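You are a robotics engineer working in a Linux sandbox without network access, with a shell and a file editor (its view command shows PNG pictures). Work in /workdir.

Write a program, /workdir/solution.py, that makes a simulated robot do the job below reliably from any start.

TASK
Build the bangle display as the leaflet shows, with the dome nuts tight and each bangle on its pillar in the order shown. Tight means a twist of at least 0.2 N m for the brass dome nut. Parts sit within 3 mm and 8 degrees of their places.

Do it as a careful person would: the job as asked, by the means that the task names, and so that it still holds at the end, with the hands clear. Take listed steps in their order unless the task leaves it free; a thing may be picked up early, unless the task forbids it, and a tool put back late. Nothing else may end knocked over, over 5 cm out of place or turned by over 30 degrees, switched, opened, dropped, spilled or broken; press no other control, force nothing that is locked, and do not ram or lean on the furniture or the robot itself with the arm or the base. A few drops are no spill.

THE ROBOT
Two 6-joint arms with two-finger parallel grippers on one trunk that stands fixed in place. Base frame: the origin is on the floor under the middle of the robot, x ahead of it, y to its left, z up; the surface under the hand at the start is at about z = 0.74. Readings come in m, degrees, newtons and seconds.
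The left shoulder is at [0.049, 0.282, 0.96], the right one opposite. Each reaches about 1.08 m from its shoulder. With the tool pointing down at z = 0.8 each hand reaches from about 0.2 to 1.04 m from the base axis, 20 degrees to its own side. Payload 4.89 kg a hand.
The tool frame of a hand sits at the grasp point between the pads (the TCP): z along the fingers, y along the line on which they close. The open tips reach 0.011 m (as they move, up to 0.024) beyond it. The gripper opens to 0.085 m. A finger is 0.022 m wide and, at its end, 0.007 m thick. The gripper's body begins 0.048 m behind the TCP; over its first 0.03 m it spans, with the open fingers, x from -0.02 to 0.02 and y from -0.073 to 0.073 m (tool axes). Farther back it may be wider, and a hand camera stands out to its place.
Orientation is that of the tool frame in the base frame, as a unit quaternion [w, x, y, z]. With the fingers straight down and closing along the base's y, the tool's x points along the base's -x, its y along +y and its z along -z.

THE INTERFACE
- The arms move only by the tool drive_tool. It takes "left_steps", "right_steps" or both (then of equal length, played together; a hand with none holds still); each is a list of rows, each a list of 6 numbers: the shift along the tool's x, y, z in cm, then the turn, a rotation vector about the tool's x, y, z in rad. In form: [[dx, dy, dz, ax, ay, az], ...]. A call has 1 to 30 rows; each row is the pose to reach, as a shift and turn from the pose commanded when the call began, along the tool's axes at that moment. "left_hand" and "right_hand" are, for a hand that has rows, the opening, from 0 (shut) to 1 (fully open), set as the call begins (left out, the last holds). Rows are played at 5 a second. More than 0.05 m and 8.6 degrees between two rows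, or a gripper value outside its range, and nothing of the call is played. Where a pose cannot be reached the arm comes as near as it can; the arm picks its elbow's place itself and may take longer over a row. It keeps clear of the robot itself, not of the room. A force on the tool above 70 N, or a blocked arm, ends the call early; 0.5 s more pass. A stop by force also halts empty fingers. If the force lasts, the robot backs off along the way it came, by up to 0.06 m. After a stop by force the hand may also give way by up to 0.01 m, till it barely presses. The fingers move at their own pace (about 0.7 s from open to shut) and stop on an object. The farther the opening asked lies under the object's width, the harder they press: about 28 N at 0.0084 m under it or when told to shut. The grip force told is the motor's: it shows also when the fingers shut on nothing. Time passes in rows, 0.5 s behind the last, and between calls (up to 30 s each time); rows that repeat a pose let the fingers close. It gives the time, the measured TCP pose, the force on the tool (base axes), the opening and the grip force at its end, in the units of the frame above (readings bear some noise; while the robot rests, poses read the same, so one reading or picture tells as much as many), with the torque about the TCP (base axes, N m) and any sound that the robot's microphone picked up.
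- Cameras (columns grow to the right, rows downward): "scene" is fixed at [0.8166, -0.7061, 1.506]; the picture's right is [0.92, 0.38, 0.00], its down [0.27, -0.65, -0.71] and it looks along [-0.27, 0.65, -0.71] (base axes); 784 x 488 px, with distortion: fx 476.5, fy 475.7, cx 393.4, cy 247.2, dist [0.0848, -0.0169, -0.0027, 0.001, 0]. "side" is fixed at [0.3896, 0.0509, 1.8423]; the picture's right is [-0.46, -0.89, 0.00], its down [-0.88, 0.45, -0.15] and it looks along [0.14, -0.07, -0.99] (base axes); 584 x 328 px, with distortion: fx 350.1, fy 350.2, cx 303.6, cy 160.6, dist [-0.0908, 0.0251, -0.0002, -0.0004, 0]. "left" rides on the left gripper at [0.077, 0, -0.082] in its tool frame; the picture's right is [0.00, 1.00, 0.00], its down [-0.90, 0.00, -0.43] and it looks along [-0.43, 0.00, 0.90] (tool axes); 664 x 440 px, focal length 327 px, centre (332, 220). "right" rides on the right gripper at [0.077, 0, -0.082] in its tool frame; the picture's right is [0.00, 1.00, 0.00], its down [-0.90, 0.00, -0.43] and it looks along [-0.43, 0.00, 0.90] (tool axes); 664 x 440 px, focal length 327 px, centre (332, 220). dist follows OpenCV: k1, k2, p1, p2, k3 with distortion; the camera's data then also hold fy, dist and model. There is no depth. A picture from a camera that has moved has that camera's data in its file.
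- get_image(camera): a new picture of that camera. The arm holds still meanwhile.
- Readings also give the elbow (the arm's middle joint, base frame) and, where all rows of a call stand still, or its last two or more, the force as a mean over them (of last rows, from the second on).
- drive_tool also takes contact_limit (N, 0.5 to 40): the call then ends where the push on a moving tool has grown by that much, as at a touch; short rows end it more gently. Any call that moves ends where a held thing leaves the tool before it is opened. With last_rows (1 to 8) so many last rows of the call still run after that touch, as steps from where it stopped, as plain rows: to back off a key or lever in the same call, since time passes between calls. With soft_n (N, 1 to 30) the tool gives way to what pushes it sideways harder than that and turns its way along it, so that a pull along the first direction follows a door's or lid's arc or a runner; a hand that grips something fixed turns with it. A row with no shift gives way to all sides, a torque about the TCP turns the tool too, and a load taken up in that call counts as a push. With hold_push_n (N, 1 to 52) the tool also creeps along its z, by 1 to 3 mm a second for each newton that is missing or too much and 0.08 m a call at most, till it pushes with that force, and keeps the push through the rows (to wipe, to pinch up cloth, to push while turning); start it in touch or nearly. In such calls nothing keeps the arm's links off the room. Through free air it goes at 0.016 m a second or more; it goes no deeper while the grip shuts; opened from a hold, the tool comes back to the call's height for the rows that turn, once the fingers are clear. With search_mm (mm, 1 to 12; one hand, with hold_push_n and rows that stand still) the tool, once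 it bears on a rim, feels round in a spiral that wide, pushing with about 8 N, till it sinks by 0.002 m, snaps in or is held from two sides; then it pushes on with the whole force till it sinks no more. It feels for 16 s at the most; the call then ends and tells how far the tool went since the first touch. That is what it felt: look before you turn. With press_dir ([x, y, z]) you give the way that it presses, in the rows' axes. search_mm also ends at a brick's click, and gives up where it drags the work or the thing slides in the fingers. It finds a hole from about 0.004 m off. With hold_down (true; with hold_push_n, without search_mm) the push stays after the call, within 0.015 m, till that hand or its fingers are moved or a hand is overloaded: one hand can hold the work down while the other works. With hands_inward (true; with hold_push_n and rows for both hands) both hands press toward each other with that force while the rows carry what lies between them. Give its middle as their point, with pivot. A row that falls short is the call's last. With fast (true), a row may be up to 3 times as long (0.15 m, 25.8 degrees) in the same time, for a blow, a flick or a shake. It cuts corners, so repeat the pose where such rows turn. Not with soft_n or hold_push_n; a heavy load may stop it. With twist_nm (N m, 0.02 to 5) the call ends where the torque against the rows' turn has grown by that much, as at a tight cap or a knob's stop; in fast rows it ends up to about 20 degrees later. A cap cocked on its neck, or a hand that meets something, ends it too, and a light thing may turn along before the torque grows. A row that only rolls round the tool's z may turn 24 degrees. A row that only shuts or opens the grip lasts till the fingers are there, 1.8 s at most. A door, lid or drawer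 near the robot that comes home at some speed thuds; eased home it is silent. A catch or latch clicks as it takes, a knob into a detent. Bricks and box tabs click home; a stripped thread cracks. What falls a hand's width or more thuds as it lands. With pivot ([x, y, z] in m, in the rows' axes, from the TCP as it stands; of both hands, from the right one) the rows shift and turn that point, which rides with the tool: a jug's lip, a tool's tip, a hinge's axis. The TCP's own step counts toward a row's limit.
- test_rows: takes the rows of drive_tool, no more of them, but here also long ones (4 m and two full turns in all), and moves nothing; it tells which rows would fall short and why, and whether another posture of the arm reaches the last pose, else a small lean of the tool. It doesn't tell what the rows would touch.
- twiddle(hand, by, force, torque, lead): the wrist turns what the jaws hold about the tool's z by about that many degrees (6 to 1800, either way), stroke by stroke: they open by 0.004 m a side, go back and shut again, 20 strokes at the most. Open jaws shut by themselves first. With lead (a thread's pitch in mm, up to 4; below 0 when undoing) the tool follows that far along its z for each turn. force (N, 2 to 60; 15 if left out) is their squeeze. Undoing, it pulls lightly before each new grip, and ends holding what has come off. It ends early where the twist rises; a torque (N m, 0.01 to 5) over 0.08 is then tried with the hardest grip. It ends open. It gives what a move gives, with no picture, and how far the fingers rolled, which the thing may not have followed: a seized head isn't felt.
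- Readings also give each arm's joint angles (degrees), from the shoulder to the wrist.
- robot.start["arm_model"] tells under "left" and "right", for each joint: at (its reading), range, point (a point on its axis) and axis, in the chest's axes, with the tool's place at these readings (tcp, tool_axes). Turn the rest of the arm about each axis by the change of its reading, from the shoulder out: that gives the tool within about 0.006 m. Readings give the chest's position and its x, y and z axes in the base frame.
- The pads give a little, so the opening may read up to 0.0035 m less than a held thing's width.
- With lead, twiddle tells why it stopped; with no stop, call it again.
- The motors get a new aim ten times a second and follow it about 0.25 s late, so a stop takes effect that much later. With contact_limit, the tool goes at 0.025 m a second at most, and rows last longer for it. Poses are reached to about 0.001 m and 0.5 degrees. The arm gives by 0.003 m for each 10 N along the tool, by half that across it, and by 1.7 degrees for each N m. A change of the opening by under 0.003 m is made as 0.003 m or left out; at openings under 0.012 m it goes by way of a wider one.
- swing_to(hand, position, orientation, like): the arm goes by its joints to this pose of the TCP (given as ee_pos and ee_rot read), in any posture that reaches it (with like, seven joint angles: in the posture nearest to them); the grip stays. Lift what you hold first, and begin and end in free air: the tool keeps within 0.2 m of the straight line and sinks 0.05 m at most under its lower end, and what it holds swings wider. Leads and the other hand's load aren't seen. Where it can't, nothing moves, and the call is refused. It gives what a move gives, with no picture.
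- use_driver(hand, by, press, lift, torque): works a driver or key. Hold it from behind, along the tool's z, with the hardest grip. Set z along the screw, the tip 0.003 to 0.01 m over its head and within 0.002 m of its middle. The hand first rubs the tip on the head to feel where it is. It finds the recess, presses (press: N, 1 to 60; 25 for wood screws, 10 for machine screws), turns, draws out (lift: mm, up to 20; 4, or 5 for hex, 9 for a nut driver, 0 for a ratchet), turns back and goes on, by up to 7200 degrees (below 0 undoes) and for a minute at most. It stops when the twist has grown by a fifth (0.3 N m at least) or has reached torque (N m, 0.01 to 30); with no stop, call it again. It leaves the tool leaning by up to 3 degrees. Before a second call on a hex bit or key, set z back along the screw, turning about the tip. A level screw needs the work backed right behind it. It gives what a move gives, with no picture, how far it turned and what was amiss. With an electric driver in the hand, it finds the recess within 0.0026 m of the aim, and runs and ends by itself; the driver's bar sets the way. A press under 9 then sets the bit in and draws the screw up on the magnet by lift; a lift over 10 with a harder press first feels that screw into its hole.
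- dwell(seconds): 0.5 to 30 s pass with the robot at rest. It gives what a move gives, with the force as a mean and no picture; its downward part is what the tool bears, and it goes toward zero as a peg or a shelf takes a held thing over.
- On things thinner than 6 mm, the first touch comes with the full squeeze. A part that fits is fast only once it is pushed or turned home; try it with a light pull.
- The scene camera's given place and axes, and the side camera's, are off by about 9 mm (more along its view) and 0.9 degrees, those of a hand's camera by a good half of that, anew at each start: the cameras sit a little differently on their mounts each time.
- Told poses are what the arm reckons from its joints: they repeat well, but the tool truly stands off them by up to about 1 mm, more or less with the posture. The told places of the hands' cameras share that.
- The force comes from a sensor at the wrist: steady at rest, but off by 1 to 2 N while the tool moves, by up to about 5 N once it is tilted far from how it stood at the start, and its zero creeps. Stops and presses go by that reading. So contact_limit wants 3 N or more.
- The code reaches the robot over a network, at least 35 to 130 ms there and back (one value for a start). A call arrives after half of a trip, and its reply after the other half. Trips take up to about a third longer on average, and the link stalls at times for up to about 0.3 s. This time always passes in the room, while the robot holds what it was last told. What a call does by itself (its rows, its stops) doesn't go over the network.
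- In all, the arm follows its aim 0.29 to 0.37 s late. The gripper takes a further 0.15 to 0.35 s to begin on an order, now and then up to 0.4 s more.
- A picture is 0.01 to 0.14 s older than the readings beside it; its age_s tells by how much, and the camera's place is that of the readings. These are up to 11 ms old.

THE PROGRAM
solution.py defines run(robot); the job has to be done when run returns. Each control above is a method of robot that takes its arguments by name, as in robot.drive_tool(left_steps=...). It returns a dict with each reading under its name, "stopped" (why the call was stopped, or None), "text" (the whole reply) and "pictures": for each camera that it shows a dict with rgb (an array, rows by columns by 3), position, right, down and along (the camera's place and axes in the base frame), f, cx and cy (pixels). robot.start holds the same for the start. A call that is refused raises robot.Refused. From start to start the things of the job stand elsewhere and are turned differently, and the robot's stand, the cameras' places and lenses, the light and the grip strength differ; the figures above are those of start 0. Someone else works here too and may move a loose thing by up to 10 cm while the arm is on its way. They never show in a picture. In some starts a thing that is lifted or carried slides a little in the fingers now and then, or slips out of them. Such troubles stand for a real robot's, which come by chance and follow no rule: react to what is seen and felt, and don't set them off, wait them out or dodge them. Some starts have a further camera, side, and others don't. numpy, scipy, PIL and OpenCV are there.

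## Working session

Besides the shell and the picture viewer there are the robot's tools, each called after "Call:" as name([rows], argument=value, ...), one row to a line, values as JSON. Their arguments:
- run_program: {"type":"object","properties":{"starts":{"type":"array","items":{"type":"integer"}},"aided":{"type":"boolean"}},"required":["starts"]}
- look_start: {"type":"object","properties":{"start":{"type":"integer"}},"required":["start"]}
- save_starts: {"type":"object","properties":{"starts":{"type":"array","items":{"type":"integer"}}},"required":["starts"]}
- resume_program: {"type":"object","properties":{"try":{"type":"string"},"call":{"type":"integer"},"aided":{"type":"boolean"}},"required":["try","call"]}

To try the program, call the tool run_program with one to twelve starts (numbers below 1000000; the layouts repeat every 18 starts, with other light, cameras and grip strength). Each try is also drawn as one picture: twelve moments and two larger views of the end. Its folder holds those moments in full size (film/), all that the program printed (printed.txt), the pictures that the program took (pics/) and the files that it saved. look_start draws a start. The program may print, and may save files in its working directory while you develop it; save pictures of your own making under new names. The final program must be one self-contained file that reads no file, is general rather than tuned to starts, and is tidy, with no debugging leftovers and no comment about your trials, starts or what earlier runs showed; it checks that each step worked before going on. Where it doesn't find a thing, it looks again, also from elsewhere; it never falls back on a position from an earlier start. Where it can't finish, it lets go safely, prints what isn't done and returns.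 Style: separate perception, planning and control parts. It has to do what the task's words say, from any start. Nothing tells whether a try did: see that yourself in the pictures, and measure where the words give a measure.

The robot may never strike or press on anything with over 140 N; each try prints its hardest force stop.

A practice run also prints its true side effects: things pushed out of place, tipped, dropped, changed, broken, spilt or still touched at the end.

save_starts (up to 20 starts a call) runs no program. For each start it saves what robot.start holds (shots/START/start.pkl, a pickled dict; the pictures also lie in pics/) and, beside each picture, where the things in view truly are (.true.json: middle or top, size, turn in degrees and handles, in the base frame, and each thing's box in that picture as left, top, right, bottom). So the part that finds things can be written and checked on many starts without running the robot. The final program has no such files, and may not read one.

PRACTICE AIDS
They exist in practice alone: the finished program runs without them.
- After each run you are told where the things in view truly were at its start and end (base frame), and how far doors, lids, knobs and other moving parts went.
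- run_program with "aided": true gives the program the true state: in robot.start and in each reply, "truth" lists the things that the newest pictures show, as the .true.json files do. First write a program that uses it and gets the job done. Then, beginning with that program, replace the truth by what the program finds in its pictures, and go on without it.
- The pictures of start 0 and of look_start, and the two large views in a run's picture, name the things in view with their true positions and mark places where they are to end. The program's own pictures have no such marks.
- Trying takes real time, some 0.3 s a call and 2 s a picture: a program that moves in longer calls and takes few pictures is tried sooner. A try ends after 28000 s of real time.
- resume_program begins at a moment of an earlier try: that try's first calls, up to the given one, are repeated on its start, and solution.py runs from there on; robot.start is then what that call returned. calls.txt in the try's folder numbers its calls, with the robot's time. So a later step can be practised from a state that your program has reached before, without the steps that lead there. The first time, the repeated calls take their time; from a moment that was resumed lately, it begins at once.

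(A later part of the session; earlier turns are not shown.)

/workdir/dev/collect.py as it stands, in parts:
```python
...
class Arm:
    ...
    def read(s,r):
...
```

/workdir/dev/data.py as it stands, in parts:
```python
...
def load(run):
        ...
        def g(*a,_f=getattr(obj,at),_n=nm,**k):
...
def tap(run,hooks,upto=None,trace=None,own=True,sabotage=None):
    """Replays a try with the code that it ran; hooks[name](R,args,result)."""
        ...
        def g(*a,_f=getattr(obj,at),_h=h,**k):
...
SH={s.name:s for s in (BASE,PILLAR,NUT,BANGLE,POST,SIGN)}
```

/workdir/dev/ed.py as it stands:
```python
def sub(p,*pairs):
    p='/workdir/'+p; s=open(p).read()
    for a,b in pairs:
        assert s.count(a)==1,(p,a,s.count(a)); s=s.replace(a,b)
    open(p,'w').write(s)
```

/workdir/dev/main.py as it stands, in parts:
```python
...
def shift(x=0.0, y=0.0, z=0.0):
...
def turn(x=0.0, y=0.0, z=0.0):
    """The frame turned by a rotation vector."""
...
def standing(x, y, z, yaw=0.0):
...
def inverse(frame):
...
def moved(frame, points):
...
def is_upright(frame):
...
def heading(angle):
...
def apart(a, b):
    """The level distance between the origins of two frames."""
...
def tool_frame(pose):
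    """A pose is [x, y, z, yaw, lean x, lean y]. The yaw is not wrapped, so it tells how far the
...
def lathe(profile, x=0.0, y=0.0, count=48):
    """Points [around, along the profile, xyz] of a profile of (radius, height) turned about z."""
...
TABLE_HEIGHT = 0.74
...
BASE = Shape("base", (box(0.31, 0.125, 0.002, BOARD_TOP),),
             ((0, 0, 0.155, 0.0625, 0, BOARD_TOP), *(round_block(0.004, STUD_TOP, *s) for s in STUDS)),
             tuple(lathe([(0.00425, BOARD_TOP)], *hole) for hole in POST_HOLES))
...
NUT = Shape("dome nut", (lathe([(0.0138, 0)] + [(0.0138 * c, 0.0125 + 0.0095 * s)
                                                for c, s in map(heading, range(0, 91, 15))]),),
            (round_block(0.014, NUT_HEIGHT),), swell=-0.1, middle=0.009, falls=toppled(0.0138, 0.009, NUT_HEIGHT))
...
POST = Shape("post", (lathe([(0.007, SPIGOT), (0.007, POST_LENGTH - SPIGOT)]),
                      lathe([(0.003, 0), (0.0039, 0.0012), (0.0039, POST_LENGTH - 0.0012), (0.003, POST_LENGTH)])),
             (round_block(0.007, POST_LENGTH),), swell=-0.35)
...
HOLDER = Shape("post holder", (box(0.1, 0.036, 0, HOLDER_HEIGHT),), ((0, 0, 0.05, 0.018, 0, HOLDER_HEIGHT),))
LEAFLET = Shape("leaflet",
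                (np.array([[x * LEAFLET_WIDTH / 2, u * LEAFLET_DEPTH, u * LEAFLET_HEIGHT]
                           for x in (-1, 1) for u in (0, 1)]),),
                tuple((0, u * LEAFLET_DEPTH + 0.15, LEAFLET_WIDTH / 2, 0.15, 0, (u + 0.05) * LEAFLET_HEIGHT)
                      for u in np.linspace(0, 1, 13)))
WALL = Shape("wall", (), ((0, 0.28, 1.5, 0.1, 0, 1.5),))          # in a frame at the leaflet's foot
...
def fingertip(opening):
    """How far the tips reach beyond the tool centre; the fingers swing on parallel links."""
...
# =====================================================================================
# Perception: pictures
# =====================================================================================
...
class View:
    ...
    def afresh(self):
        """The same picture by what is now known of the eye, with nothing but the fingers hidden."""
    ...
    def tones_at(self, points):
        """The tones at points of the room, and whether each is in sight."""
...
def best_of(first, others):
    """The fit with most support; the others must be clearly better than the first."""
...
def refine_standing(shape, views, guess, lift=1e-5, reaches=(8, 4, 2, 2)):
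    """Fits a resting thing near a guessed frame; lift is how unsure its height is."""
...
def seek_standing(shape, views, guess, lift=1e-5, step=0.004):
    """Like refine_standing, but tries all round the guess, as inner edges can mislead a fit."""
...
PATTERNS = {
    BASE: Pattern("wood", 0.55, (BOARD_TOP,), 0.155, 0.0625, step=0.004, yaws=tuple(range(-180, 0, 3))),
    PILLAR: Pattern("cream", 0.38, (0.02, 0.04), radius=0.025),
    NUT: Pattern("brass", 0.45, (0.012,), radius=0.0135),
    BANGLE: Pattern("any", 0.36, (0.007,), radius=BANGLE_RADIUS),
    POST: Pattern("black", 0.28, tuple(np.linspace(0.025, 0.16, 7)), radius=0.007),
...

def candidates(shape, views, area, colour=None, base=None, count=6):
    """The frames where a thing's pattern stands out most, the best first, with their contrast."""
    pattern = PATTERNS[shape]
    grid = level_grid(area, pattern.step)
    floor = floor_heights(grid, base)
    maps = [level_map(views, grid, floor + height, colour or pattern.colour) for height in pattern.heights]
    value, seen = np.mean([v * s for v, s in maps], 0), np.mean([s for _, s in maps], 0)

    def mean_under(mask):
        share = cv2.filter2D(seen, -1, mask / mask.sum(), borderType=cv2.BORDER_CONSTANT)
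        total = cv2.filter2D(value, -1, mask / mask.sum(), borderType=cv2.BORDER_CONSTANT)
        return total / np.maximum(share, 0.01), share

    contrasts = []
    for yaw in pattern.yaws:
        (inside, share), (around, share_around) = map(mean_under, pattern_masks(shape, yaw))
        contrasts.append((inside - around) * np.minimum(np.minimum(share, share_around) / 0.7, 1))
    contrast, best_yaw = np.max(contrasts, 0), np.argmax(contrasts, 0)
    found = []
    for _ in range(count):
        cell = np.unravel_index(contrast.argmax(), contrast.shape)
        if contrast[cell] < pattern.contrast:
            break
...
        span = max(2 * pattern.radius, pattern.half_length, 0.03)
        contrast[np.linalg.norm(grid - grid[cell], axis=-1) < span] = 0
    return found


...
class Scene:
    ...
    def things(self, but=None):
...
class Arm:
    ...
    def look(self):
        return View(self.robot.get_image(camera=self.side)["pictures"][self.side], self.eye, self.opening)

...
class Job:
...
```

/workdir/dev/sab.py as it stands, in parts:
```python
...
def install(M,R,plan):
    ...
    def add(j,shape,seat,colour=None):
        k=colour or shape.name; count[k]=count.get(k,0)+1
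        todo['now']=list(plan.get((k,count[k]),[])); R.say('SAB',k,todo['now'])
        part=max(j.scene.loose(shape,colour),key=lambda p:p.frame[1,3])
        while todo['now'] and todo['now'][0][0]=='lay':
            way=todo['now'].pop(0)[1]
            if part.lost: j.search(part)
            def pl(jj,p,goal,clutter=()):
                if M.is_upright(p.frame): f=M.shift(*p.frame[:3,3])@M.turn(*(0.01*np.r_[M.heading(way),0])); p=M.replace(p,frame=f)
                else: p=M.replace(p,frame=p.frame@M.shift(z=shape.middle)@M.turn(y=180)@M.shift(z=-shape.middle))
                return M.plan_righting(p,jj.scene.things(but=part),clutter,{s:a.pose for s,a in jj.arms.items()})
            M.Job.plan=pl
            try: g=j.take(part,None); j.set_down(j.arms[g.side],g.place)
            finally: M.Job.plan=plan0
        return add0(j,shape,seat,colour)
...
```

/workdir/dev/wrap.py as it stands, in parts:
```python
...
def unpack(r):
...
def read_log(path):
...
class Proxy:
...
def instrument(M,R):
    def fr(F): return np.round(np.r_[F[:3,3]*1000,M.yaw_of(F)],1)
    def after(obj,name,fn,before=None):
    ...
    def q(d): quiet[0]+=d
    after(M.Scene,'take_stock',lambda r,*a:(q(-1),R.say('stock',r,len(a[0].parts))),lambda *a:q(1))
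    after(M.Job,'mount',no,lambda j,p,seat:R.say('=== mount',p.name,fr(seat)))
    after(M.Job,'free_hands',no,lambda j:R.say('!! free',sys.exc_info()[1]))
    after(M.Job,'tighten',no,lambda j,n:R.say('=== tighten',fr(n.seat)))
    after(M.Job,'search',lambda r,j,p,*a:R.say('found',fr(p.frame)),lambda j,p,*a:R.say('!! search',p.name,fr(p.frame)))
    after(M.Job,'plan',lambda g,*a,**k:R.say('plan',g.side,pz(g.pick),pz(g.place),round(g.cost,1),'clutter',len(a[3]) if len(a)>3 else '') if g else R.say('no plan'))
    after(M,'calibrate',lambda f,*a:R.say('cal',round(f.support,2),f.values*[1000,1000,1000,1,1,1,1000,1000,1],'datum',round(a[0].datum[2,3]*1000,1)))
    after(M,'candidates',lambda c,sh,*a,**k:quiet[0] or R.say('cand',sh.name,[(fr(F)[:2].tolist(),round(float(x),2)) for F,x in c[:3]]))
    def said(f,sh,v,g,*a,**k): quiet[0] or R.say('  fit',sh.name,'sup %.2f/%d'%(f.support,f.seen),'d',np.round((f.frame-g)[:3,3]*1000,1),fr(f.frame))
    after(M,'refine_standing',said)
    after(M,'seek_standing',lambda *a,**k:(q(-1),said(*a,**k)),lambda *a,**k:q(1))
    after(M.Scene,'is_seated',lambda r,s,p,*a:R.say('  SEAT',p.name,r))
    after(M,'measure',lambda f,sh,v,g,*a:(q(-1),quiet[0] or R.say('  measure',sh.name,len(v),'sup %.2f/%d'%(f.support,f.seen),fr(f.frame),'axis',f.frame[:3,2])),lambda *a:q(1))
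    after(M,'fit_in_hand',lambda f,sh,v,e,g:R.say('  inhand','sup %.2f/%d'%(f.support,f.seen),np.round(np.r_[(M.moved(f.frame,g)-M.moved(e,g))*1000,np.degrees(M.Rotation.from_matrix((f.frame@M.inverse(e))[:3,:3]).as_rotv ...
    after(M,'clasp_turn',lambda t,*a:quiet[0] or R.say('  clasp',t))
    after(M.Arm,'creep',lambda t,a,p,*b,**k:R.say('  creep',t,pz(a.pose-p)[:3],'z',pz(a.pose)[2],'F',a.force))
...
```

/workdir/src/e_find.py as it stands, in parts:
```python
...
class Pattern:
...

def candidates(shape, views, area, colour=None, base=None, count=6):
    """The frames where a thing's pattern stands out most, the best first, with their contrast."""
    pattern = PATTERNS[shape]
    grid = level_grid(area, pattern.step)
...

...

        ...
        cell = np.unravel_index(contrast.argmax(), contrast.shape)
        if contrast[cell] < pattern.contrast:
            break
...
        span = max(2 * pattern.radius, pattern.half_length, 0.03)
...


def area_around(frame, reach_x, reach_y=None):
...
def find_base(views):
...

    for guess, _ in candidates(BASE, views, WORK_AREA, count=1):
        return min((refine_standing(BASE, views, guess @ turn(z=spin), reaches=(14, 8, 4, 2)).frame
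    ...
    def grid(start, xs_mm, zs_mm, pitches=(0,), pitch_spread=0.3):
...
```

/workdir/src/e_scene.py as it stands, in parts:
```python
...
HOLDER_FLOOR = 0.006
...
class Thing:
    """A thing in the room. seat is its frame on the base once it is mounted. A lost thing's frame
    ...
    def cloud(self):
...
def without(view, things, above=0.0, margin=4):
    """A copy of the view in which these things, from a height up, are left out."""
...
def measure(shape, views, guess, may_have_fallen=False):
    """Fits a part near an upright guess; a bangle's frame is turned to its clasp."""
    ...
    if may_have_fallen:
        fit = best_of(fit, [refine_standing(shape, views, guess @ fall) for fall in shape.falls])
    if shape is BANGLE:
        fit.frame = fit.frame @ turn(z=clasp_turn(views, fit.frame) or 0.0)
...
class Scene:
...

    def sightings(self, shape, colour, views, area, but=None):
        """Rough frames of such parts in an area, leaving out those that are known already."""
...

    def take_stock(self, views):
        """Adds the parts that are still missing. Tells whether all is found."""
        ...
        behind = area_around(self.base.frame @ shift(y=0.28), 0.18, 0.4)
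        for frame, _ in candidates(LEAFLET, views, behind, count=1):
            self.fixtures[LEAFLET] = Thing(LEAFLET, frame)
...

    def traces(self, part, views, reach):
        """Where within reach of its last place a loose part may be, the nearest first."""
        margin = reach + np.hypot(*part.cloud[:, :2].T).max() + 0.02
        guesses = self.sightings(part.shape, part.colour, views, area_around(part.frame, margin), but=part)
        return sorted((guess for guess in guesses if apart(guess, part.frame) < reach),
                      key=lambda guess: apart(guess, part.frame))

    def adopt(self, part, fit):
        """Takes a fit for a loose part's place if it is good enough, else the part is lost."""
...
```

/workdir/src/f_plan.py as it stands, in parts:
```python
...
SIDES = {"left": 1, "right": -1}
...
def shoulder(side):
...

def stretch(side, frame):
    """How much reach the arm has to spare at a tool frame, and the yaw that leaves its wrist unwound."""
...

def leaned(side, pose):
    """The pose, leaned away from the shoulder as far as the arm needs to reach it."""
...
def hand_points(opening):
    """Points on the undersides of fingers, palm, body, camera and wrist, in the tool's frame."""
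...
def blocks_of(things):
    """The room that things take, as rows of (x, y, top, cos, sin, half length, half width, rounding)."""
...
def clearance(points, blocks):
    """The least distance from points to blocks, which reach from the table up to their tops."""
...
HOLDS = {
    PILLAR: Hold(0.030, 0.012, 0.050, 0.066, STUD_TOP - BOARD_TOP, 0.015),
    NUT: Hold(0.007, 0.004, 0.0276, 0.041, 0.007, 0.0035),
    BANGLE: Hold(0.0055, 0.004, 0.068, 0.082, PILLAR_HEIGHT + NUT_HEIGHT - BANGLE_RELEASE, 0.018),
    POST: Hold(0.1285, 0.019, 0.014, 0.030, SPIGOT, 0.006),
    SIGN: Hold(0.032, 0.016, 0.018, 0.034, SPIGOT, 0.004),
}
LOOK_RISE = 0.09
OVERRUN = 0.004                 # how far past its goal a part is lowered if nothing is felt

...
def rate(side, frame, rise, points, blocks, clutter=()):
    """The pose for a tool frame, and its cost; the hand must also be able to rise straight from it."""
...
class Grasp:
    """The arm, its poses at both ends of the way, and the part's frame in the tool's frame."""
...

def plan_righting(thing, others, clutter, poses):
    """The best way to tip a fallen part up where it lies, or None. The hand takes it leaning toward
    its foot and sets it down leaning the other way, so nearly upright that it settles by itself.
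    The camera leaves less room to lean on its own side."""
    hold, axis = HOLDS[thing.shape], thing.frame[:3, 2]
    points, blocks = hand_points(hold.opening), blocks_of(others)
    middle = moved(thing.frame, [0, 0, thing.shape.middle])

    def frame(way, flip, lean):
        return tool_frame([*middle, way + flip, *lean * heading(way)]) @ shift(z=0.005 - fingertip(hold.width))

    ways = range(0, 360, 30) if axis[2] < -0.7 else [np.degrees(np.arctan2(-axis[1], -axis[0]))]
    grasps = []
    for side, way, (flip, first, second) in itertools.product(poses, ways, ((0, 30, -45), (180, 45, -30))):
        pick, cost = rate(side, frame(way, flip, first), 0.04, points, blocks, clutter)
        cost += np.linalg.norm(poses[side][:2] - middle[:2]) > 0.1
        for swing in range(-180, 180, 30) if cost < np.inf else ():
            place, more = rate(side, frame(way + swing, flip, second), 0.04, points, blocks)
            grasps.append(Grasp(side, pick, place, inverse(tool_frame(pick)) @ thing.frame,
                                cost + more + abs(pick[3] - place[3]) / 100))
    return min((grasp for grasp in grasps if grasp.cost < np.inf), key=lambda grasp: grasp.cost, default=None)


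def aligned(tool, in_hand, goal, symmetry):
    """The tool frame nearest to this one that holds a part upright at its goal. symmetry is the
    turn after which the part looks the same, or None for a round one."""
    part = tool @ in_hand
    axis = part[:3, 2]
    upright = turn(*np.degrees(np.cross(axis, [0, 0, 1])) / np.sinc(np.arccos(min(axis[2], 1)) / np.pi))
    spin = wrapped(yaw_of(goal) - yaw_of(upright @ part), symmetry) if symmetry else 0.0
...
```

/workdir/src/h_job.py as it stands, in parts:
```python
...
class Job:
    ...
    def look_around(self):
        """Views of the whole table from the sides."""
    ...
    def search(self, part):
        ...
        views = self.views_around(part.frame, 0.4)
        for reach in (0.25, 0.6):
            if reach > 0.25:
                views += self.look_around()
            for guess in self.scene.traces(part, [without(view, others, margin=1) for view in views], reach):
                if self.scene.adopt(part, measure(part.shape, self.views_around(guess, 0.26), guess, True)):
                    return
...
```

```bash
cd /workdir/dev; cat > t.py <<'E'
from ed import sub
s=open('/workdir/src/f_plan.py').read()
def cut(s,a,b): return s[s.index(a):s.index(b)]
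sub('src/f_plan.py',
(cut(s,'def stretch(','def leaned('),'''def wrist(side, frame):
    """The wrist's corners at a tool frame, from the hand to the forearm, and the arm's heading."""
    along = frame[:3, 2]
    outer = frame[:3, 3] - 0.242 * along
    x, y, _ = outer - shoulder(side)
    yaw = np.degrees(np.arctan2(y, x) + SIDES[side] * np.arcsin(0.134 / max(np.hypot(x, y), 0.2)))
    link = np.array([*-along[2] * heading(yaw), along[:2] @ heading(yaw)])
    inner = outer - 0.1 * link / np.linalg.norm(link)
    return np.array([outer, inner, inner + [*0.134 * heading(yaw + 90 * SIDES[side]), 0]]), yaw


def stretch(side, frame):
    """How much reach the arm has to spare at a tool frame, and the yaw that leaves its wrist unwound."""
    corners, yaw = wrist(side, frame)
    return 0.817 - np.linalg.norm(corners[-1] - shoulder(side)), yaw


'''),
(cut(s,'def plan_righting(','def aligned('),'''def plan_righting(thing, others, clutter, poses):
    """The best way to tip a fallen part up where it lies, or None. The hand takes it leaning toward
    its foot and sets it down leaning the other way, so nearly upright that it settles by itself."""
    hold, axis = HOLDS[thing.shape], thing.frame[:3, 2]
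    points, blocks = hand_points(hold.opening), blocks_of(others)
    middle = moved(thing.frame, [0, 0, thing.shape.middle])

    def leaning(side, way, flip, lean):
        frame = tool_frame([*middle, way + flip, *lean * heading(way)]) @ shift(z=0.005 - fingertip(hold.width))
        corners = wrist(side, frame)[0]
        pose, cost = rate(side, frame, 0.04, points, blocks, clutter)
        has_room = min(clearance(corners, blocks), corners[:, 2].min() - TABLE_HEIGHT) > 0.09
        return pose, cost + abs(lean) / 30 if has_room else np.inf

    on_head = axis[2] < -0.7
    ways = range(0, 360, 30) if on_head else [np.degrees(np.arctan2(-axis[1], -axis[0]))]
    best = None
    for side, way, (flip, first, second) in itertools.product(poses, ways, TIPPINGS):
        pick, cost = leaning(side, way, flip, first)
        cost += (np.linalg.norm(poses[side][:2] - middle[:2]) > 0.1) + (first - second < 75) * (20 if on_head else 3)
        for swing in range(0, 360, 30) if cost < np.inf else ():
            place, more = leaning(side, way + swing, flip, second)
            total = cost + more + abs(pick[3] - place[3]) / 100
            if total < (best.cost if best else np.inf):
                best = Grasp(side, pick, place, inverse(tool_frame(pick)) @ thing.frame, total)
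    return best


'''),
('''LOOK_RISE = 0.09
''','''# To tip a part up: the hand's turn, and its lean before and after. The camera limits one of them.
TIPPINGS = ((0, 30, -45), (0, 15, -60), (0, 15, -45), (0, 0, -60), (180, 45, -30), (180, 30, -30))
LOOK_RISE = 0.09
'''))
sub('src/e_scene.py',
('''        fit = best_of(fit, [refine_standing(shape, views, guess @ fall) for fall in shape.falls])
''','''        falls = [refine_standing(shape, views, guess @ fall, reaches=(16, 8, 4, 2)) for fall in shape.falls]
        likeliest = sorted(falls, key=lambda fall: -fall.support)[:3]
        fit = best_of(fit, [seek_standing(shape, views, fall.frame, step=0.007) for fall in likeliest])
'''))
E
python3 t.py; cat > t.py <<'E'
from data import *
import time,importlib.util
sp=importlib.util.spec_from_loader('o',None); O=importlib.util.module_from_spec(sp); sys.modules['o']=O; exec(''.join(open(f).read() for f in sorted(glob.glob('src_019/?_*.py'))),O.__dict__)
for p in ([.7,.1,.8,30,0,0],[.9,-.2,.8,-100,20,-10],[.5,.3,.77,60,-30,40]):
    print([(stretch(s,tool_frame(p)),O.stretch(s,tool_frame(p))) for s in SIDES])
for d in pickle.load(open('fallen.pkl','rb')):
    t=time.time(); f=measure(SH[d['shape']],list(map(thaw,d['views'])),d['guess'],True); print(d['n'],f.support,moved(f.frame,[0,0,.031]),f.frame[:3,2],time.time()-t)
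F,oth,poses=pickle.load(open('scene0.pkl','rb')); SH.update({s.name:s for s in (HOLDER,LEAFLET,WALL)})
oth=[Thing(SH[n],f,None,s) for n,f,s in oth]
for k,fall in enumerate(NUT.falls):
    t=time.time(); g=plan_righting(Thing(NUT,standing(*F[:3,3])@fall),oth,(),poses); print(k,g and (g.side,g.pick.round(2),g.place.round(2),round(g.cost,1)),round(time.time()-t,1))
E
python3 t.py
```

```text
[((np.float64(0.20856637765601638), np.float64(-15.77150354148689)), (np.float64(0.2085663776560165), np.float64(-15.77150354148689))), ((np.float64(0.09864366265948166), np.float64(29.741889516199027)), (np.float64(0.09864366265948177), np.float64(29.741889516199027)))]
[((np.float64(-0.03488866250074141), np.float64(-29.29967594173343)), (np.float64(-0.034888662500741296), np.float64(-29.29967594173343))), ((np.float64(0.12100927036687736), np.float64(9.394296515413592)), (np.float64(0.12100927036687736), np.float64(9.394296515413592)))]
[((np.float64(0.29147666094061964), np.float64(-13.328704523942736)), (np.float64(0.29147666094061964), np.float64(-13.328704523942736))), ((np.float64(0.1334090930286509), np.float64(36.329937014968664)), (np.float64(0.13340909302865112), np.float64(36.329937014968664)))]
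71 0.7738095238095238 [ 0.83 -0.17  0.76] [ 0.02 -1.    0.  ] 0.6554737091064453
99 0.7870370370370371 [ 0.83 -0.17  0.77] [0. 0. 1.] 0.6379537582397461
161 0.8055555555555556 [ 0.49 -0.2   0.77] [0. 0. 1.] 0.6585049629211426
202 0.7507418397626113 [ 0.59 -0.23  0.76] [ 0.33 -0.94  0.  ] 0.6767680644989014
228 0.7808641975308642 [ 0.59 -0.24  0.77] [0. 0. 1.] 0.6542789936065674
0 ('left', array([  0.48,   0.05,   0.77,  -0.  , -30.  ,  -0.  ]), array([  0.46,   0.05,   0.77, -30.  ,  25.98, -15.  ]), np.float64(11.5)) 0.0
1 ('left', array([  0.48,   0.05,   0.77,  20.  , -28.19, -10.26]), array([  0.46,   0.05,   0.77, -10.  ,  29.54,  -5.21]), np.float64(11.2)) 0.1
2 ('right', array([  0.48,   0.05,   0.77,  40.  , -22.98, -19.28]), array([  0.47,   0.04,   0.77, 100.  ,  -5.21,  29.54]), np.float64(10.8)) 0.1
3 ('right', array([  0.48,   0.06,   0.77,  60.  , -22.5 , -38.97]), array([ 0.46,  0.04,  0.77, 60.  , 15.  , 25.98]), np.float64(8.4)) 0.1
4 ('right', array([  0.47,   0.06,   0.77,  80.  ,  -7.81, -44.32]), array([ 0.47,  0.04,  0.77, 80.  ,  5.21, 29.54]), np.float64(8.4)) 0.1
5 ('right', array([  0.47,   0.06,   0.77, 100.  ,   7.81, -44.32]), array([  0.47,   0.04,   0.77, 100.  ,  -5.21,  29.54]), np.float64(7.7)) 0.1
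6 ('right', array([  0.46,   0.06,   0.77, 120.  ,  22.5 , -38.97]), array([ 0.47,  0.04,  0.77, 90.  ,  0.  , 30.  ]), np.float64(8.3)) 0.1
7 ('left', array([  0.46,   0.05,   0.77, -40.  ,  22.98, -19.28]), array([  0.47,   0.06,   0.77,  80.  ,  -7.81, -44.32]), np.float64(8.9)) 0.1
8 ('right', array([  0.46,   0.05,   0.77, 160.  ,  42.29, -15.39]), array([  0.47,   0.04,   0.77, 100.  ,  -5.21,  29.54]), np.float64(8.7)) 0.1
9 ('left', array([ 0.46,  0.05,  0.77, -0.  , 30.  , -0.  ]), array([  0.48,   0.06,   0.77,  60.  , -22.5 , -38.97]), np.float64(8.7)) 0.1
10 ('left', array([ 0.46,  0.04,  0.77, 20.  , 14.1 ,  5.13]), array([  0.47,   0.06,   0.76,  80.  , -10.42, -59.09]), np.float64(10.0)) 0.1
11 ('right', array([ 0.46,  0.04,  0.77, 40.  , 22.98, 19.28]), array([  0.47,   0.06,   0.77,  70.  , -15.39, -42.29]), np.float64(9.4)) 0.1
12 ('right', array([ 0.46,  0.04,  0.77, 60.  , 15.  , 25.98]), array([  0.48,   0.06,   0.77,  60.  , -22.5 , -38.97]), np.float64(8.4)) 0.1
13 ('right', array([ 0.47,  0.04,  0.77, 80.  ,  5.21, 29.54]), array([  0.47,   0.06,   0.77,  80.  ,  -7.81, -44.32]), np.float64(8.4)) 0.1
14 ('right', array([  0.47,   0.04,   0.77, 100.  ,  -5.21,  29.54]), array([  0.47,   0.06,   0.77, 100.  ,   7.81, -44.32]), np.float64(7.7)) 0.1
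15 ('right', array([  0.47,   0.04,   0.77, 120.  ,  -7.5 ,  12.99]), array([  0.45,   0.05,   0.76, 150.  ,  51.96, -30.  ]), np.float64(9.1)) 0.1
16 ('right', array([  0.47,   0.05,   0.77, 140.  ,   0.  ,   0.  ]), array([  0.46,   0.06,   0.76, 140.  ,  45.96, -38.57]), np.float64(11.6)) 0.1
17 ('left', array([  0.48,   0.04,   0.77, -20.  , -28.19,  10.26]), array([  0.46,   0.05,   0.77, -20.  ,  28.19, -10.26]), np.float64(11.6)) 0.0
18 ('right', array([ 0.47,  0.04,  0.77, 90.  ,  0.  , 30.  ]), array([  0.47,   0.06,   0.77,  90.  ,  -0.  , -45.  ]), np.float64(8.1)) 1.0
```

```bash
cd /workdir/dev; python3 - <<'E'
from ed import sub
s=open('sab.py').read()
a=s[s.index("                if M.is_upright(p.frame): f="):s.index("            M.Job.plan=pl\n")]
sub('dev/sab.py',(a,'''                for w in range(way,way+360,30):
                    if M.is_upright(p.frame): q=M.replace(p,frame=M.shift(*p.frame[:3,3])@M.turn(*(0.01*np.r_[M.heading(w),0])))
                    else: q=M.replace(p,frame=p.frame@M.shift(z=shape.middle)@M.turn(y=180)@M.shift(z=-shape.middle))
                    T=M.TIPPINGS; M.TIPPINGS=[t for t in T if t[1]-t[2]>=75]
                    g=M.plan_righting(q,jj.scene.things(but=part),clutter,{s:a.pose for s,a in jj.arms.items()}); M.TIPPINGS=T
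                    if g: g.in_hand=M.inverse(M.tool_frame(g.pick))@p.frame; return g
'''),
("PLANS={\n","""PLANS={
 'b':{('pillar',2):[('drop',0.09,(0,25))],
      ('dome nut',1):[('lay',100)],('dome nut',2):[('lay',-60),('lay',0)],('dome nut',3):[('over',(0.035,0.02,-0.03))],
      ('black',1):[('drop',0.1,(0,0))],('brown',1):[('over',(0,0,0.002))],('silver',1):[('drop',0.03,(10,0))],('purple',1):[('over',(0.002,0,0.01))],
      ('header sign',1):[('drop',0.03,(0,0))]},
"""))
E
SAB=b ./mk.sh
```

```text
(no output)
```

Call:
run_program(starts=[0], aided=true)

```text
start 0: the program ran to its end; ended at 369 s after 159 calls; force stops 0; side effects: none; picture: runs/022_start0/film.png
truly, at the start (base frame, m): oak display base middle [0.62, 0.019, 0.789], turned -93.0 degrees; cream velvet pillar middle [0.485, -0.192, 0.771], turned -142.0 degrees; cream velvet pillar middle [0.592, -0.232, 0.771], turned -173.0 degrees; cream velvet pillar middle [0.826, -0.171, 0.771], turned -76.0 degrees; black display bangle middle [0.718, 0.373, 0.745], turned -136.0 degrees; tan display bangle middle [0.71, -0.265, 0.745], turned -170.0 degrees; red display bangle middle [0.426, 0.157, 0.745], turned -115.0 degrees; brown studded display bangle middle [0.529, -0.335, 0.745], turned -123.0 degrees; pink glitter display bangle middle [0.755, 0.26, 0.745], turned -108.0 degrees; silver glitter display bangle middle [0.578, 0.382, 0.745], turned 6.0 degrees; blue display bangle middle [0.576, 0.261, 0.745], turned -149.0 degrees; green display bangle middle [0.444, 0.397, 0.745], turned 158.0 degrees; purple display bangle middle [0.636, -0.37, 0.745], turned -75.0 degrees; black sign post middle [0.752, -0.109, 0.827], turned -108.0 degrees; black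 sign post middle [0.735, -0.16, 0.827], turned -108.0 degrees; header sign middle [0.777, 0.073, 0.765], turned 131.0 degrees
truly, at the end (base frame, m): oak display base middle [0.619, 0.019, 0.789], turned -93.0 degrees; cream velvet pillar middle [0.602, 0.02, 0.793], turned -56.0 degrees; cream velvet pillar middle [0.597, -0.081, 0.793], turned -175.0 degrees; cream velvet pillar middle [0.608, 0.119, 0.793], turned -80.0 degrees; black display bangle middle [0.718, 0.373, 0.745], turned -136.0 degrees; tan display bangle middle [0.71, -0.265, 0.745], turned -170.0 degrees; red display bangle middle [0.426, 0.157, 0.745], turned -115.0 degrees; brown studded display bangle middle [0.529, -0.335, 0.745], turned -123.0 degrees; pink glitter display bangle middle [0.755, 0.26, 0.745], turned -108.0 degrees; silver glitter display bangle middle [0.578, 0.382, 0.745], turned 6.0 degrees; blue display bangle middle [0.576, 0.261, 0.745], turned -149.0 degrees; green display bangle middle [0.444, 0.397, 0.745], turned 158.0 degrees; purple display bangle middle [0.636, -0.37, 0.745], turned -75.0 degrees; black sign post middle [0.752, -0.109, 0.827], turned -108.0 degrees; black sign post middle [0.735, -0.16, 0.827], turned -108.0 degrees; header sign middle [0.777, 0.073, 0.765], turned 131.0 degrees
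Trying again: dropped on purpose.
Trying again: the pillar had toppled.
Stopped: the fingers met something on the way to the dome nut. Not done: set the left dome nut, set the middle dome nut, set the right dome nut, tighten the left dome nut, tighten the middle dome nut, tighten the right dome nut, put on the black bangle, put on the brown bangle, put on the blue bangle, put on the tan bangle, put on the pink bangle, put on the green bangle, put on the red bangle, put on the silver bangle, put on the purple bangle, set the left post, set the right post, set the header sign.
calls 159 t 369.3 cpu 32
```

```bash
cd /workdir/dev; awk '$1>=66' ../runs/022_start0/trace.txt | grep -vE "inhand|fit base|centre|clasp|fingers" | cut -c1-170 | grep -E "SAB|measure|found|!!|creep|plan|cand" | tail -32
```

```text
  87  201.4 plan right [433.8 -64.1 776.4  38.6 -35.2 -28.1] [418.6 -76.2 778.9  38.6  23.4  18.7] 6.5 clutter 
  90  210.3 plan right [435.2 -63.  776.4  38.4 -35.3 -27.9] [419.9 -75.1 778.9  38.4  23.5  18.6] 12.5 clutter 242
  92  217.6   creep False [0.2 0.2 0.1] z 776.5 F [ 1.4  1.  -0.5]
  97  230.5   creep True [ 0.2 -0.1 12.8] z 787.8 F [ 0.7 -0.8  0.5]
  99  233.5 !! free the pillar had toppled
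 101  236.6 !! search pillar [420.9 -74.6 746.8  38.2]
 107  249.2 cand pillar [([417.9, -77.6], 0.75)]
 113  265.7   measure pillar 3 sup 0.77/324 [418.  -78.7 740.    0. ] axis [0. 0. 1.]
 113  265.7 found [418.  -78.7 740.    0. ]
 113  265.7 plan right [418.  -78.7 779.1 -75.    0.    0. ] [604.5  20.3 801.1 -55.9   0.    0. ] 6.3 clutter 
 115  269.2 cand pillar [([417.0, -77.7], 0.63)]
 115  269.2   measure pillar 1 sup 0.86/133 [417.4 -78.9 740.    0. ] axis [0. 0. 1.]
 115  269.2 plan right [418.5 -78.9 780.6   0.   -6.   -0. ] [605.7  20.3 802.6  -3.4  -6.    0.4] 8.4 clutter 220
 117  276.8 cand pillar [([418.4, -77.9], 0.65)]
 117  276.8   measure pillar 1 sup 0.85/129 [418.2 -78.8 740.   -0. ] axis [0. 0. 1.]
 117  276.8 plan right [418.2 -78.8 779.1  -0.    0.    0. ] [604.5  20.3 801.1  -3.4   0.    0. ] 6.5 clutter 225
 119  285.5   creep False [-0.   0.   0.5] z 779.6 F [ 0.1  0.1 -0.3]
 124  293.0   creep False [-0.5 -0.3 -0. ] z 883.2 F [ 0.5  0.2 -0.3]
 129  303.9   creep True [0.2 0.2 3.4] z 801.6 F [0.1 0.  0.6]
 133  307.2 SAB pillar []
 133  307.2 plan right [ 592.5 -232.5  779.1    0.     0.     0. ] [598.4 -80.1 801.1  -2.9   0.    0. ] 7.0 clutter 
 135  311.9 cand pillar [([591.5, -231.5], 0.65)]
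 135  311.9   measure pillar 1 sup 0.92/133 [ 593.  -232.4  740.     0. ] axis [0. 0. 1.]
 135  311.9 plan right [ 593.  -232.4  779.1    0.     0.     0. ] [598.4 -80.1 801.1  -2.9   0.    0. ] 5.9 clutter 0
 137  319.3   creep False [ 0.  -0.1 -0.3] z 778.8 F [0.2 0.1 0.3]
 142  327.8   creep False [ 0.3  0.5 -0.3] z 881.7 F [ 0.2  0.1 -0.2]
 147  338.8   creep True [0.2 0.2 3.5] z 800.9 F [0.2 0.1 0.1]
 151  342.0 SAB dome nut [('lay', 100)]
 154  353.1 cand dome nut [([468.8, 46.8], 0.6)]
 154  353.1   measure dome nut 1 sup 0.98/44 [468.   46.5 740.   -0. ] axis [0. 0. 1.]
 156  361.0   creep True [0.3 0.3 1. ] z 763.4 F [-1.6  1.2  0.9]
 156  361.0 !! free None
```

```bash
cd /workdir/dev; sed -i 's/frame=M.shift(\*p.frame\[:3,3\])@M.turn/frame=M.shift(*p.frame[:3,3]+[0,0,0.003])@M.turn/' sab.py; SAB=b ./mk.sh 022_start0 151
```

```text
(no output)
```

Call:
resume_program(try="022_start0", call=151, aided=true)

```text
start 0: the program ran to its end; ended at 468 s after 37 calls; force stops 0; side effects: none; picture: runs/023_start0/film.png
truly, at the start (base frame, m): oak display base middle [0.62, 0.019, 0.789], turned -93.0 degrees; cream velvet pillar middle [0.485, -0.192, 0.771], turned -142.0 degrees; cream velvet pillar middle [0.592, -0.232, 0.771], turned -173.0 degrees; cream velvet pillar middle [0.826, -0.171, 0.771], turned -76.0 degrees; black display bangle middle [0.718, 0.373, 0.745], turned -136.0 degrees; tan display bangle middle [0.71, -0.265, 0.745], turned -170.0 degrees; red display bangle middle [0.426, 0.157, 0.745], turned -115.0 degrees; brown studded display bangle middle [0.529, -0.335, 0.745], turned -123.0 degrees; pink glitter display bangle middle [0.755, 0.26, 0.745], turned -108.0 degrees; silver glitter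 display bangle middle [0.578, 0.382, 0.745], turned 6.0 degrees; blue display bangle middle [0.576, 0.261, 0.745], turned -149.0 degrees; green display bangle middle [0.444, 0.397, 0.745], turned 158.0 degrees; purple display bangle middle [0.636, -0.37, 0.745], turned -75.0 degrees; black sign post middle [0.752, -0.109, 0.827], turned -108.0 degrees; black sign post middle [0.735, -0.16, 0.827], turned -108.0 degrees; header sign middle [0.777, 0.073, 0.765], turned 131.0 degrees
truly, at the end (base frame, m): oak display base middle [0.619, 0.019, 0.789], turned -93.0 degrees; cream velvet pillar middle [0.602, 0.02, 0.793], turned -56.0 degrees; cream velvet pillar middle [0.597, -0.081, 0.793], turned -175.0 degrees; cream velvet pillar middle [0.608, 0.119, 0.793], turned -80.0 degrees; black display bangle middle [0.718, 0.373, 0.745], turned -136.0 degrees; tan display bangle middle [0.71, -0.265, 0.745], turned -170.0 degrees; red display bangle middle [0.426, 0.157, 0.745], turned -115.0 degrees; brown studded display bangle middle [0.529, -0.335, 0.745], turned -123.0 degrees; pink glitter display bangle middle [0.755, 0.26, 0.745], turned -108.0 degrees; silver glitter display bangle middle [0.578, 0.382, 0.745], turned 6.0 degrees; blue display bangle middle [0.576, 0.261, 0.745], turned -149.0 degrees; green display bangle middle [0.444, 0.397, 0.745], turned 158.0 degrees; purple display bangle middle [0.636, -0.37, 0.745], turned -75.0 degrees; black sign post middle [0.752, -0.109, 0.827], turned -108.0 degrees; black sign post middle [0.735, -0.16, 0.827], turned -108.0 degrees; header sign middle [0.777, 0.073, 0.765], turned 131.0 degrees
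Trying again: dropped on purpose.
Trying again: the pillar had toppled.
Stopped: the dome nut is not to be found. Not done: set the left dome nut, set the middle dome nut, set the right dome nut, tighten the left dome nut, tighten the middle dome nut, tighten the right dome nut, put on the black bangle, put on the brown bangle, put on the blue bangle, put on the tan bangle, put on the pink bangle, put on the green bangle, put on the red bangle, put on the silver bangle, put on the purple bangle, set the left post, set the right post, set the header sign.
calls 188 t 467.9 cpu 33
```

```bash
cd /workdir/dev; awk '$1>=151' ../runs/023_start0/trace.txt | cut -c1-170; cat > t.py <<'E'
from data import *
L=wrap.read_log('/workdir/runs/023_start0/log.pkl')
ims=[]
for n,(nm,kw,r) in enumerate(L):
    if n>=154 and nm=='get_image':
        im=list(wrap.unpack(r)['pictures'].values())[0]['rgb'][:,:,::-1].copy(); cv2.putText(im,str(n),(5,25),0,0.8,(0,0,255),2); ims.append(im)
cv2.imwrite('/workdir/v/a.png',np.vstack([np.hstack(ims[:2]),np.hstack(ims[2:4]),np.hstack(ims[4:6])]))
E
python3 t.py
```

```text
 151  342.0   fit pillar sup 0.84/134 d [-0.8 -0.4  0.2] [598.  -80.9 762.2 -92.9]
 151  342.0   SEAT pillar True
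 151  342.0 SAB dome nut [('lay', 100)]
 154  382.8 cand dome nut [([468.8, 46.8], 0.59)]
 154  382.8   measure dome nut 1 sup 1.00/44 [468.1  46.4 740.   -0. ] axis [0. 0. 1.]
 156  390.4   creep False [ 1.   0.6 -0.4] z 765.0 F [-1.2  0.9  0. ]
 157  390.4   fit dome nut sup 0.96/71 d [0.3 0.4 0. ] [468.4  46.8 740.    0. ]
 158  392.1   fingers 18.6 27.6 F [-1.2  1.   0.1]
 161  405.3   creep True [ 0.1 -0.   9.4] z 773.8 F [-0.4  0.5 -0.1]
 162  406.6   fingers 41.0 41.3 F [-0.6  0.8  0. ]
 163  408.3 === mount dome nut [-100.  -16.   91.    0.]
 163  408.3 !! search dome nut [464.2  35.5 754.4 176.8]
 170  424.5 cand dome nut []
 187  461.9 cand dome nut []
 187  461.9 !! free None
```

View /workdir/v/a.png

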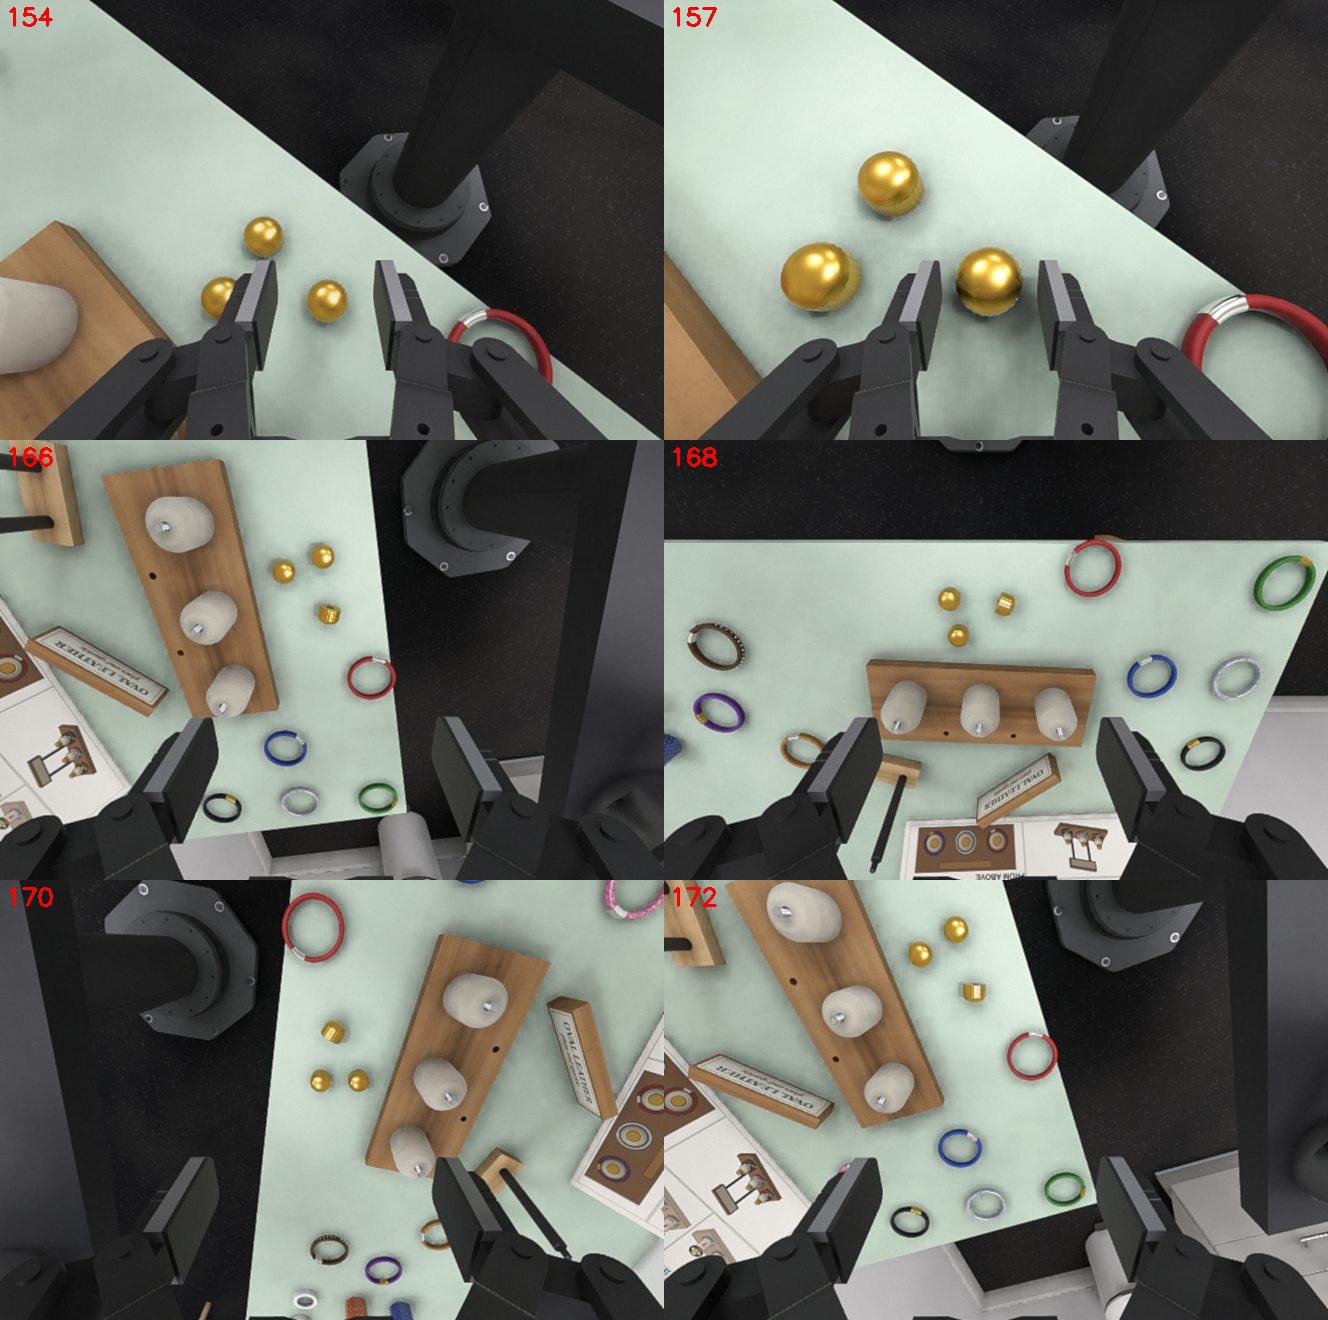

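```bash
cd /workdir/dev; cat > t.py <<'E'
from data import *
S=[]
def h(R,a,r):
    if R.n>=170: S.append(a)
M,R=tap('023_start0',{'candidates':h},sabotage='b')
M.PATTERNS[M.NUT]=M.replace(M.PATTERNS[M.NUT],contrast=0.1)
for a in S[:2]:
    C=M.candidates(*a); print([(F[:3,3].round(3).tolist(),round(float(c),2)) for F,c in C])
    t,sh=a[1][0].tones_at(moved(C[0][0],lathe([(r,0.02) for r in (0,.003,.006,.009)],count=8))); print(t.reshape(-1,3).round(1).T)
    f=M.measure(M.NUT,[v.afresh() for v in a[1]],C[0][0],True); print(f.support,f.frame[:3,2])
E
python3 t.py
```

```text
Trying again: dropped on purpose.
Trying again: the pillar had toppled.
Stopped: the dome nut is not to be found. Not done: set the left dome nut, set the middle dome nut, set the right dome nut, tighten the left dome nut, tighten the middle dome nut, tighten the right dome nut, put on the black bangle, put on the brown bangle, put on the blue bangle, put on the tan bangle, put on the pink bangle, put on the green bangle, put on the red bangle, put on the silver bangle, put on the purple bangle, set the left post, set the right post, set the header sign.
[([0.468, 0.052, 0.74], 0.39)]
[[-0.2 -0.2 -0.4 -0.4 -0.2 -0.1 -0.3 -0.4 -0.2  0.   0.1 -0.3 -0.2  0.1 -0.2 -0.4 -0.2  0.2 -0.1 -0.4 -0.2  0.1  0.1 -0.2 -0.2 -0.2 -0.1 -0.3 -0.2 -0.3 -0.4 -0.4]
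 [ 0.2  0.3  0.3  0.3  0.2  0.3  0.3  0.3  0.2  0.2  0.2  0.2  0.2  0.2  0.3  0.3  0.2  0.2  0.2  0.3  0.2  0.2  0.2  0.2  0.2  0.3  0.2  0.2  0.2  0.3  0.3  0.3]
 [-0.7 -0.7 -0.8 -0.8 -0.7 -0.7 -0.7 -0.6 -0.7 -0.6 -0.5 -0.5 -0.7 -0.5 -0.7 -0.8 -0.7 -0.4 -0.7 -0.8 -0.7 -0.5 -0.5 -0.5 -0.7 -0.7 -0.6 -0.5 -0.7 -0.8 -0.8 -0.9]]
0.9452054794520548 [0.36 0.93 0.  ]
[([0.468, 0.052, 0.74], 0.38)]
[[-0.2 -0.2 -0.4 -0.4 -0.2 -0.1 -0.3 -0.4 -0.2  0.   0.1 -0.3 -0.2  0.1 -0.2 -0.4 -0.2  0.2 -0.1 -0.4 -0.2  0.1  0.1 -0.2 -0.2 -0.2 -0.1 -0.3 -0.2 -0.3 -0.4 -0.4]
 [ 0.2  0.3  0.3  0.3  0.2  0.3  0.3  0.3  0.2  0.2  0.2  0.2  0.2  0.2  0.3  0.3  0.2  0.2  0.2  0.3  0.2  0.2  0.2  0.2  0.2  0.3  0.2  0.2  0.2  0.3  0.3  0.3]
 [-0.7 -0.7 -0.8 -0.8 -0.7 -0.7 -0.7 -0.6 -0.7 -0.6 -0.5 -0.5 -0.7 -0.5 -0.7 -0.8 -0.7 -0.4 -0.7 -0.8 -0.7 -0.5 -0.5 -0.5 -0.7 -0.7 -0.6 -0.5 -0.7 -0.8 -0.8 -0.9]]
0.8757763975155279 [0.38 0.93 0.  ]
```

```bash
cd /workdir/dev; cat > t.py <<'E'
from ed import sub
s=open('/workdir/src/e_scene.py').read()
def cut(s,a,b): return s[s.index(a):s.index(b)]
sub('src/e_find.py',
('''def candidates(shape, views, area, colour=None, base=None, count=6):
    """The frames where a thing's pattern stands out most, the best first, with their contrast."""''',
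'''def candidates(shape, views, area, colour=None, base=None, count=6, strictness=1.0):
    """The frames where a thing's pattern stands out most, the best first."""'''),
('if contrast[cell] < pattern.contrast:','if contrast[cell] < strictness * pattern.contrast:'),
('found.append((standing(*grid[cell], floor[cell], pattern.yaws[best_yaw[cell]]), contrast[cell]))','found.append(standing(*grid[cell], floor[cell], pattern.yaws[best_yaw[cell]]))'),
('for guess, _ in candidates(BASE','for guess in candidates(BASE'))
sub('src/e_scene.py',
(cut(s,'    def sightings(','    def take_stock'),'''    def sightings(self, shape, colour, views, area, but=None, strictness=1.0):
        """Rough frames of such parts in an area, leaving out those that are known already."""
        known = [thing for thing in self.things(but) if thing.shape is shape]
        return [guess @ shift(z=HOLDER_FLOOR * (shape is POST))
                for guess in candidates(shape, views, area, colour, self.base.frame, strictness=strictness)
                if all(apart(guess, part.frame) > 0.02 for part in known)]

'''),
('for frame, _ in candidates(LEAFLET','for frame in candidates(LEAFLET'),
(cut(s,'    def traces(','    def adopt'),'''    def traces(self, part, views, reach):
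        """Where within reach of its last place a loose part may be, the likeliest first."""
        area = area_around(part.frame, reach + np.hypot(*part.cloud[:, :2].T).max() + 0.02)
        return [guess for guess in self.sightings(part.shape, part.colour, views, area, part, strictness=0.55)
                if apart(guess, part.frame) < reach]

'''))
sub('src/h_job.py',('''        for reach in (0.25, 0.6):
            if reach > 0.25:
                views += self.look_around()
            for guess in self.scene.traces(part, [without(view, others, margin=1) for view in views], reach):
''','''        for reach in (0.13, 0.3, 0.6):
            if reach > 0.3:
                views += self.look_around()
            for guess in self.scene.traces(part, [without(view, others, margin=1) for view in views], reach)[:3]:
'''))
sub('dev/wrap.py',("[(fr(F)[:2].tolist(),round(float(x),2)) for F,x in c[:3]]","[fr(F)[:3].tolist() for F in c[:3]]"))
E
python3 t.py; SAB=b ./mk.sh 023_start0 170; grep -n "resume\|calls" ../runs/023_start0/calls.txt | head -3; sed -n '1,3p;168,172p' ../runs/023_start0/calls.txt | cut -c1-100
```

```text
1 4.0 s drive_tool
2 6.7 s drive_tool
3 6.8 s get_image
168 420.9 s get_image
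169 424.5 s drive_tool
170 424.6 s get_image
171 430.5 s drive_tool
172 430.6 s get_image
```

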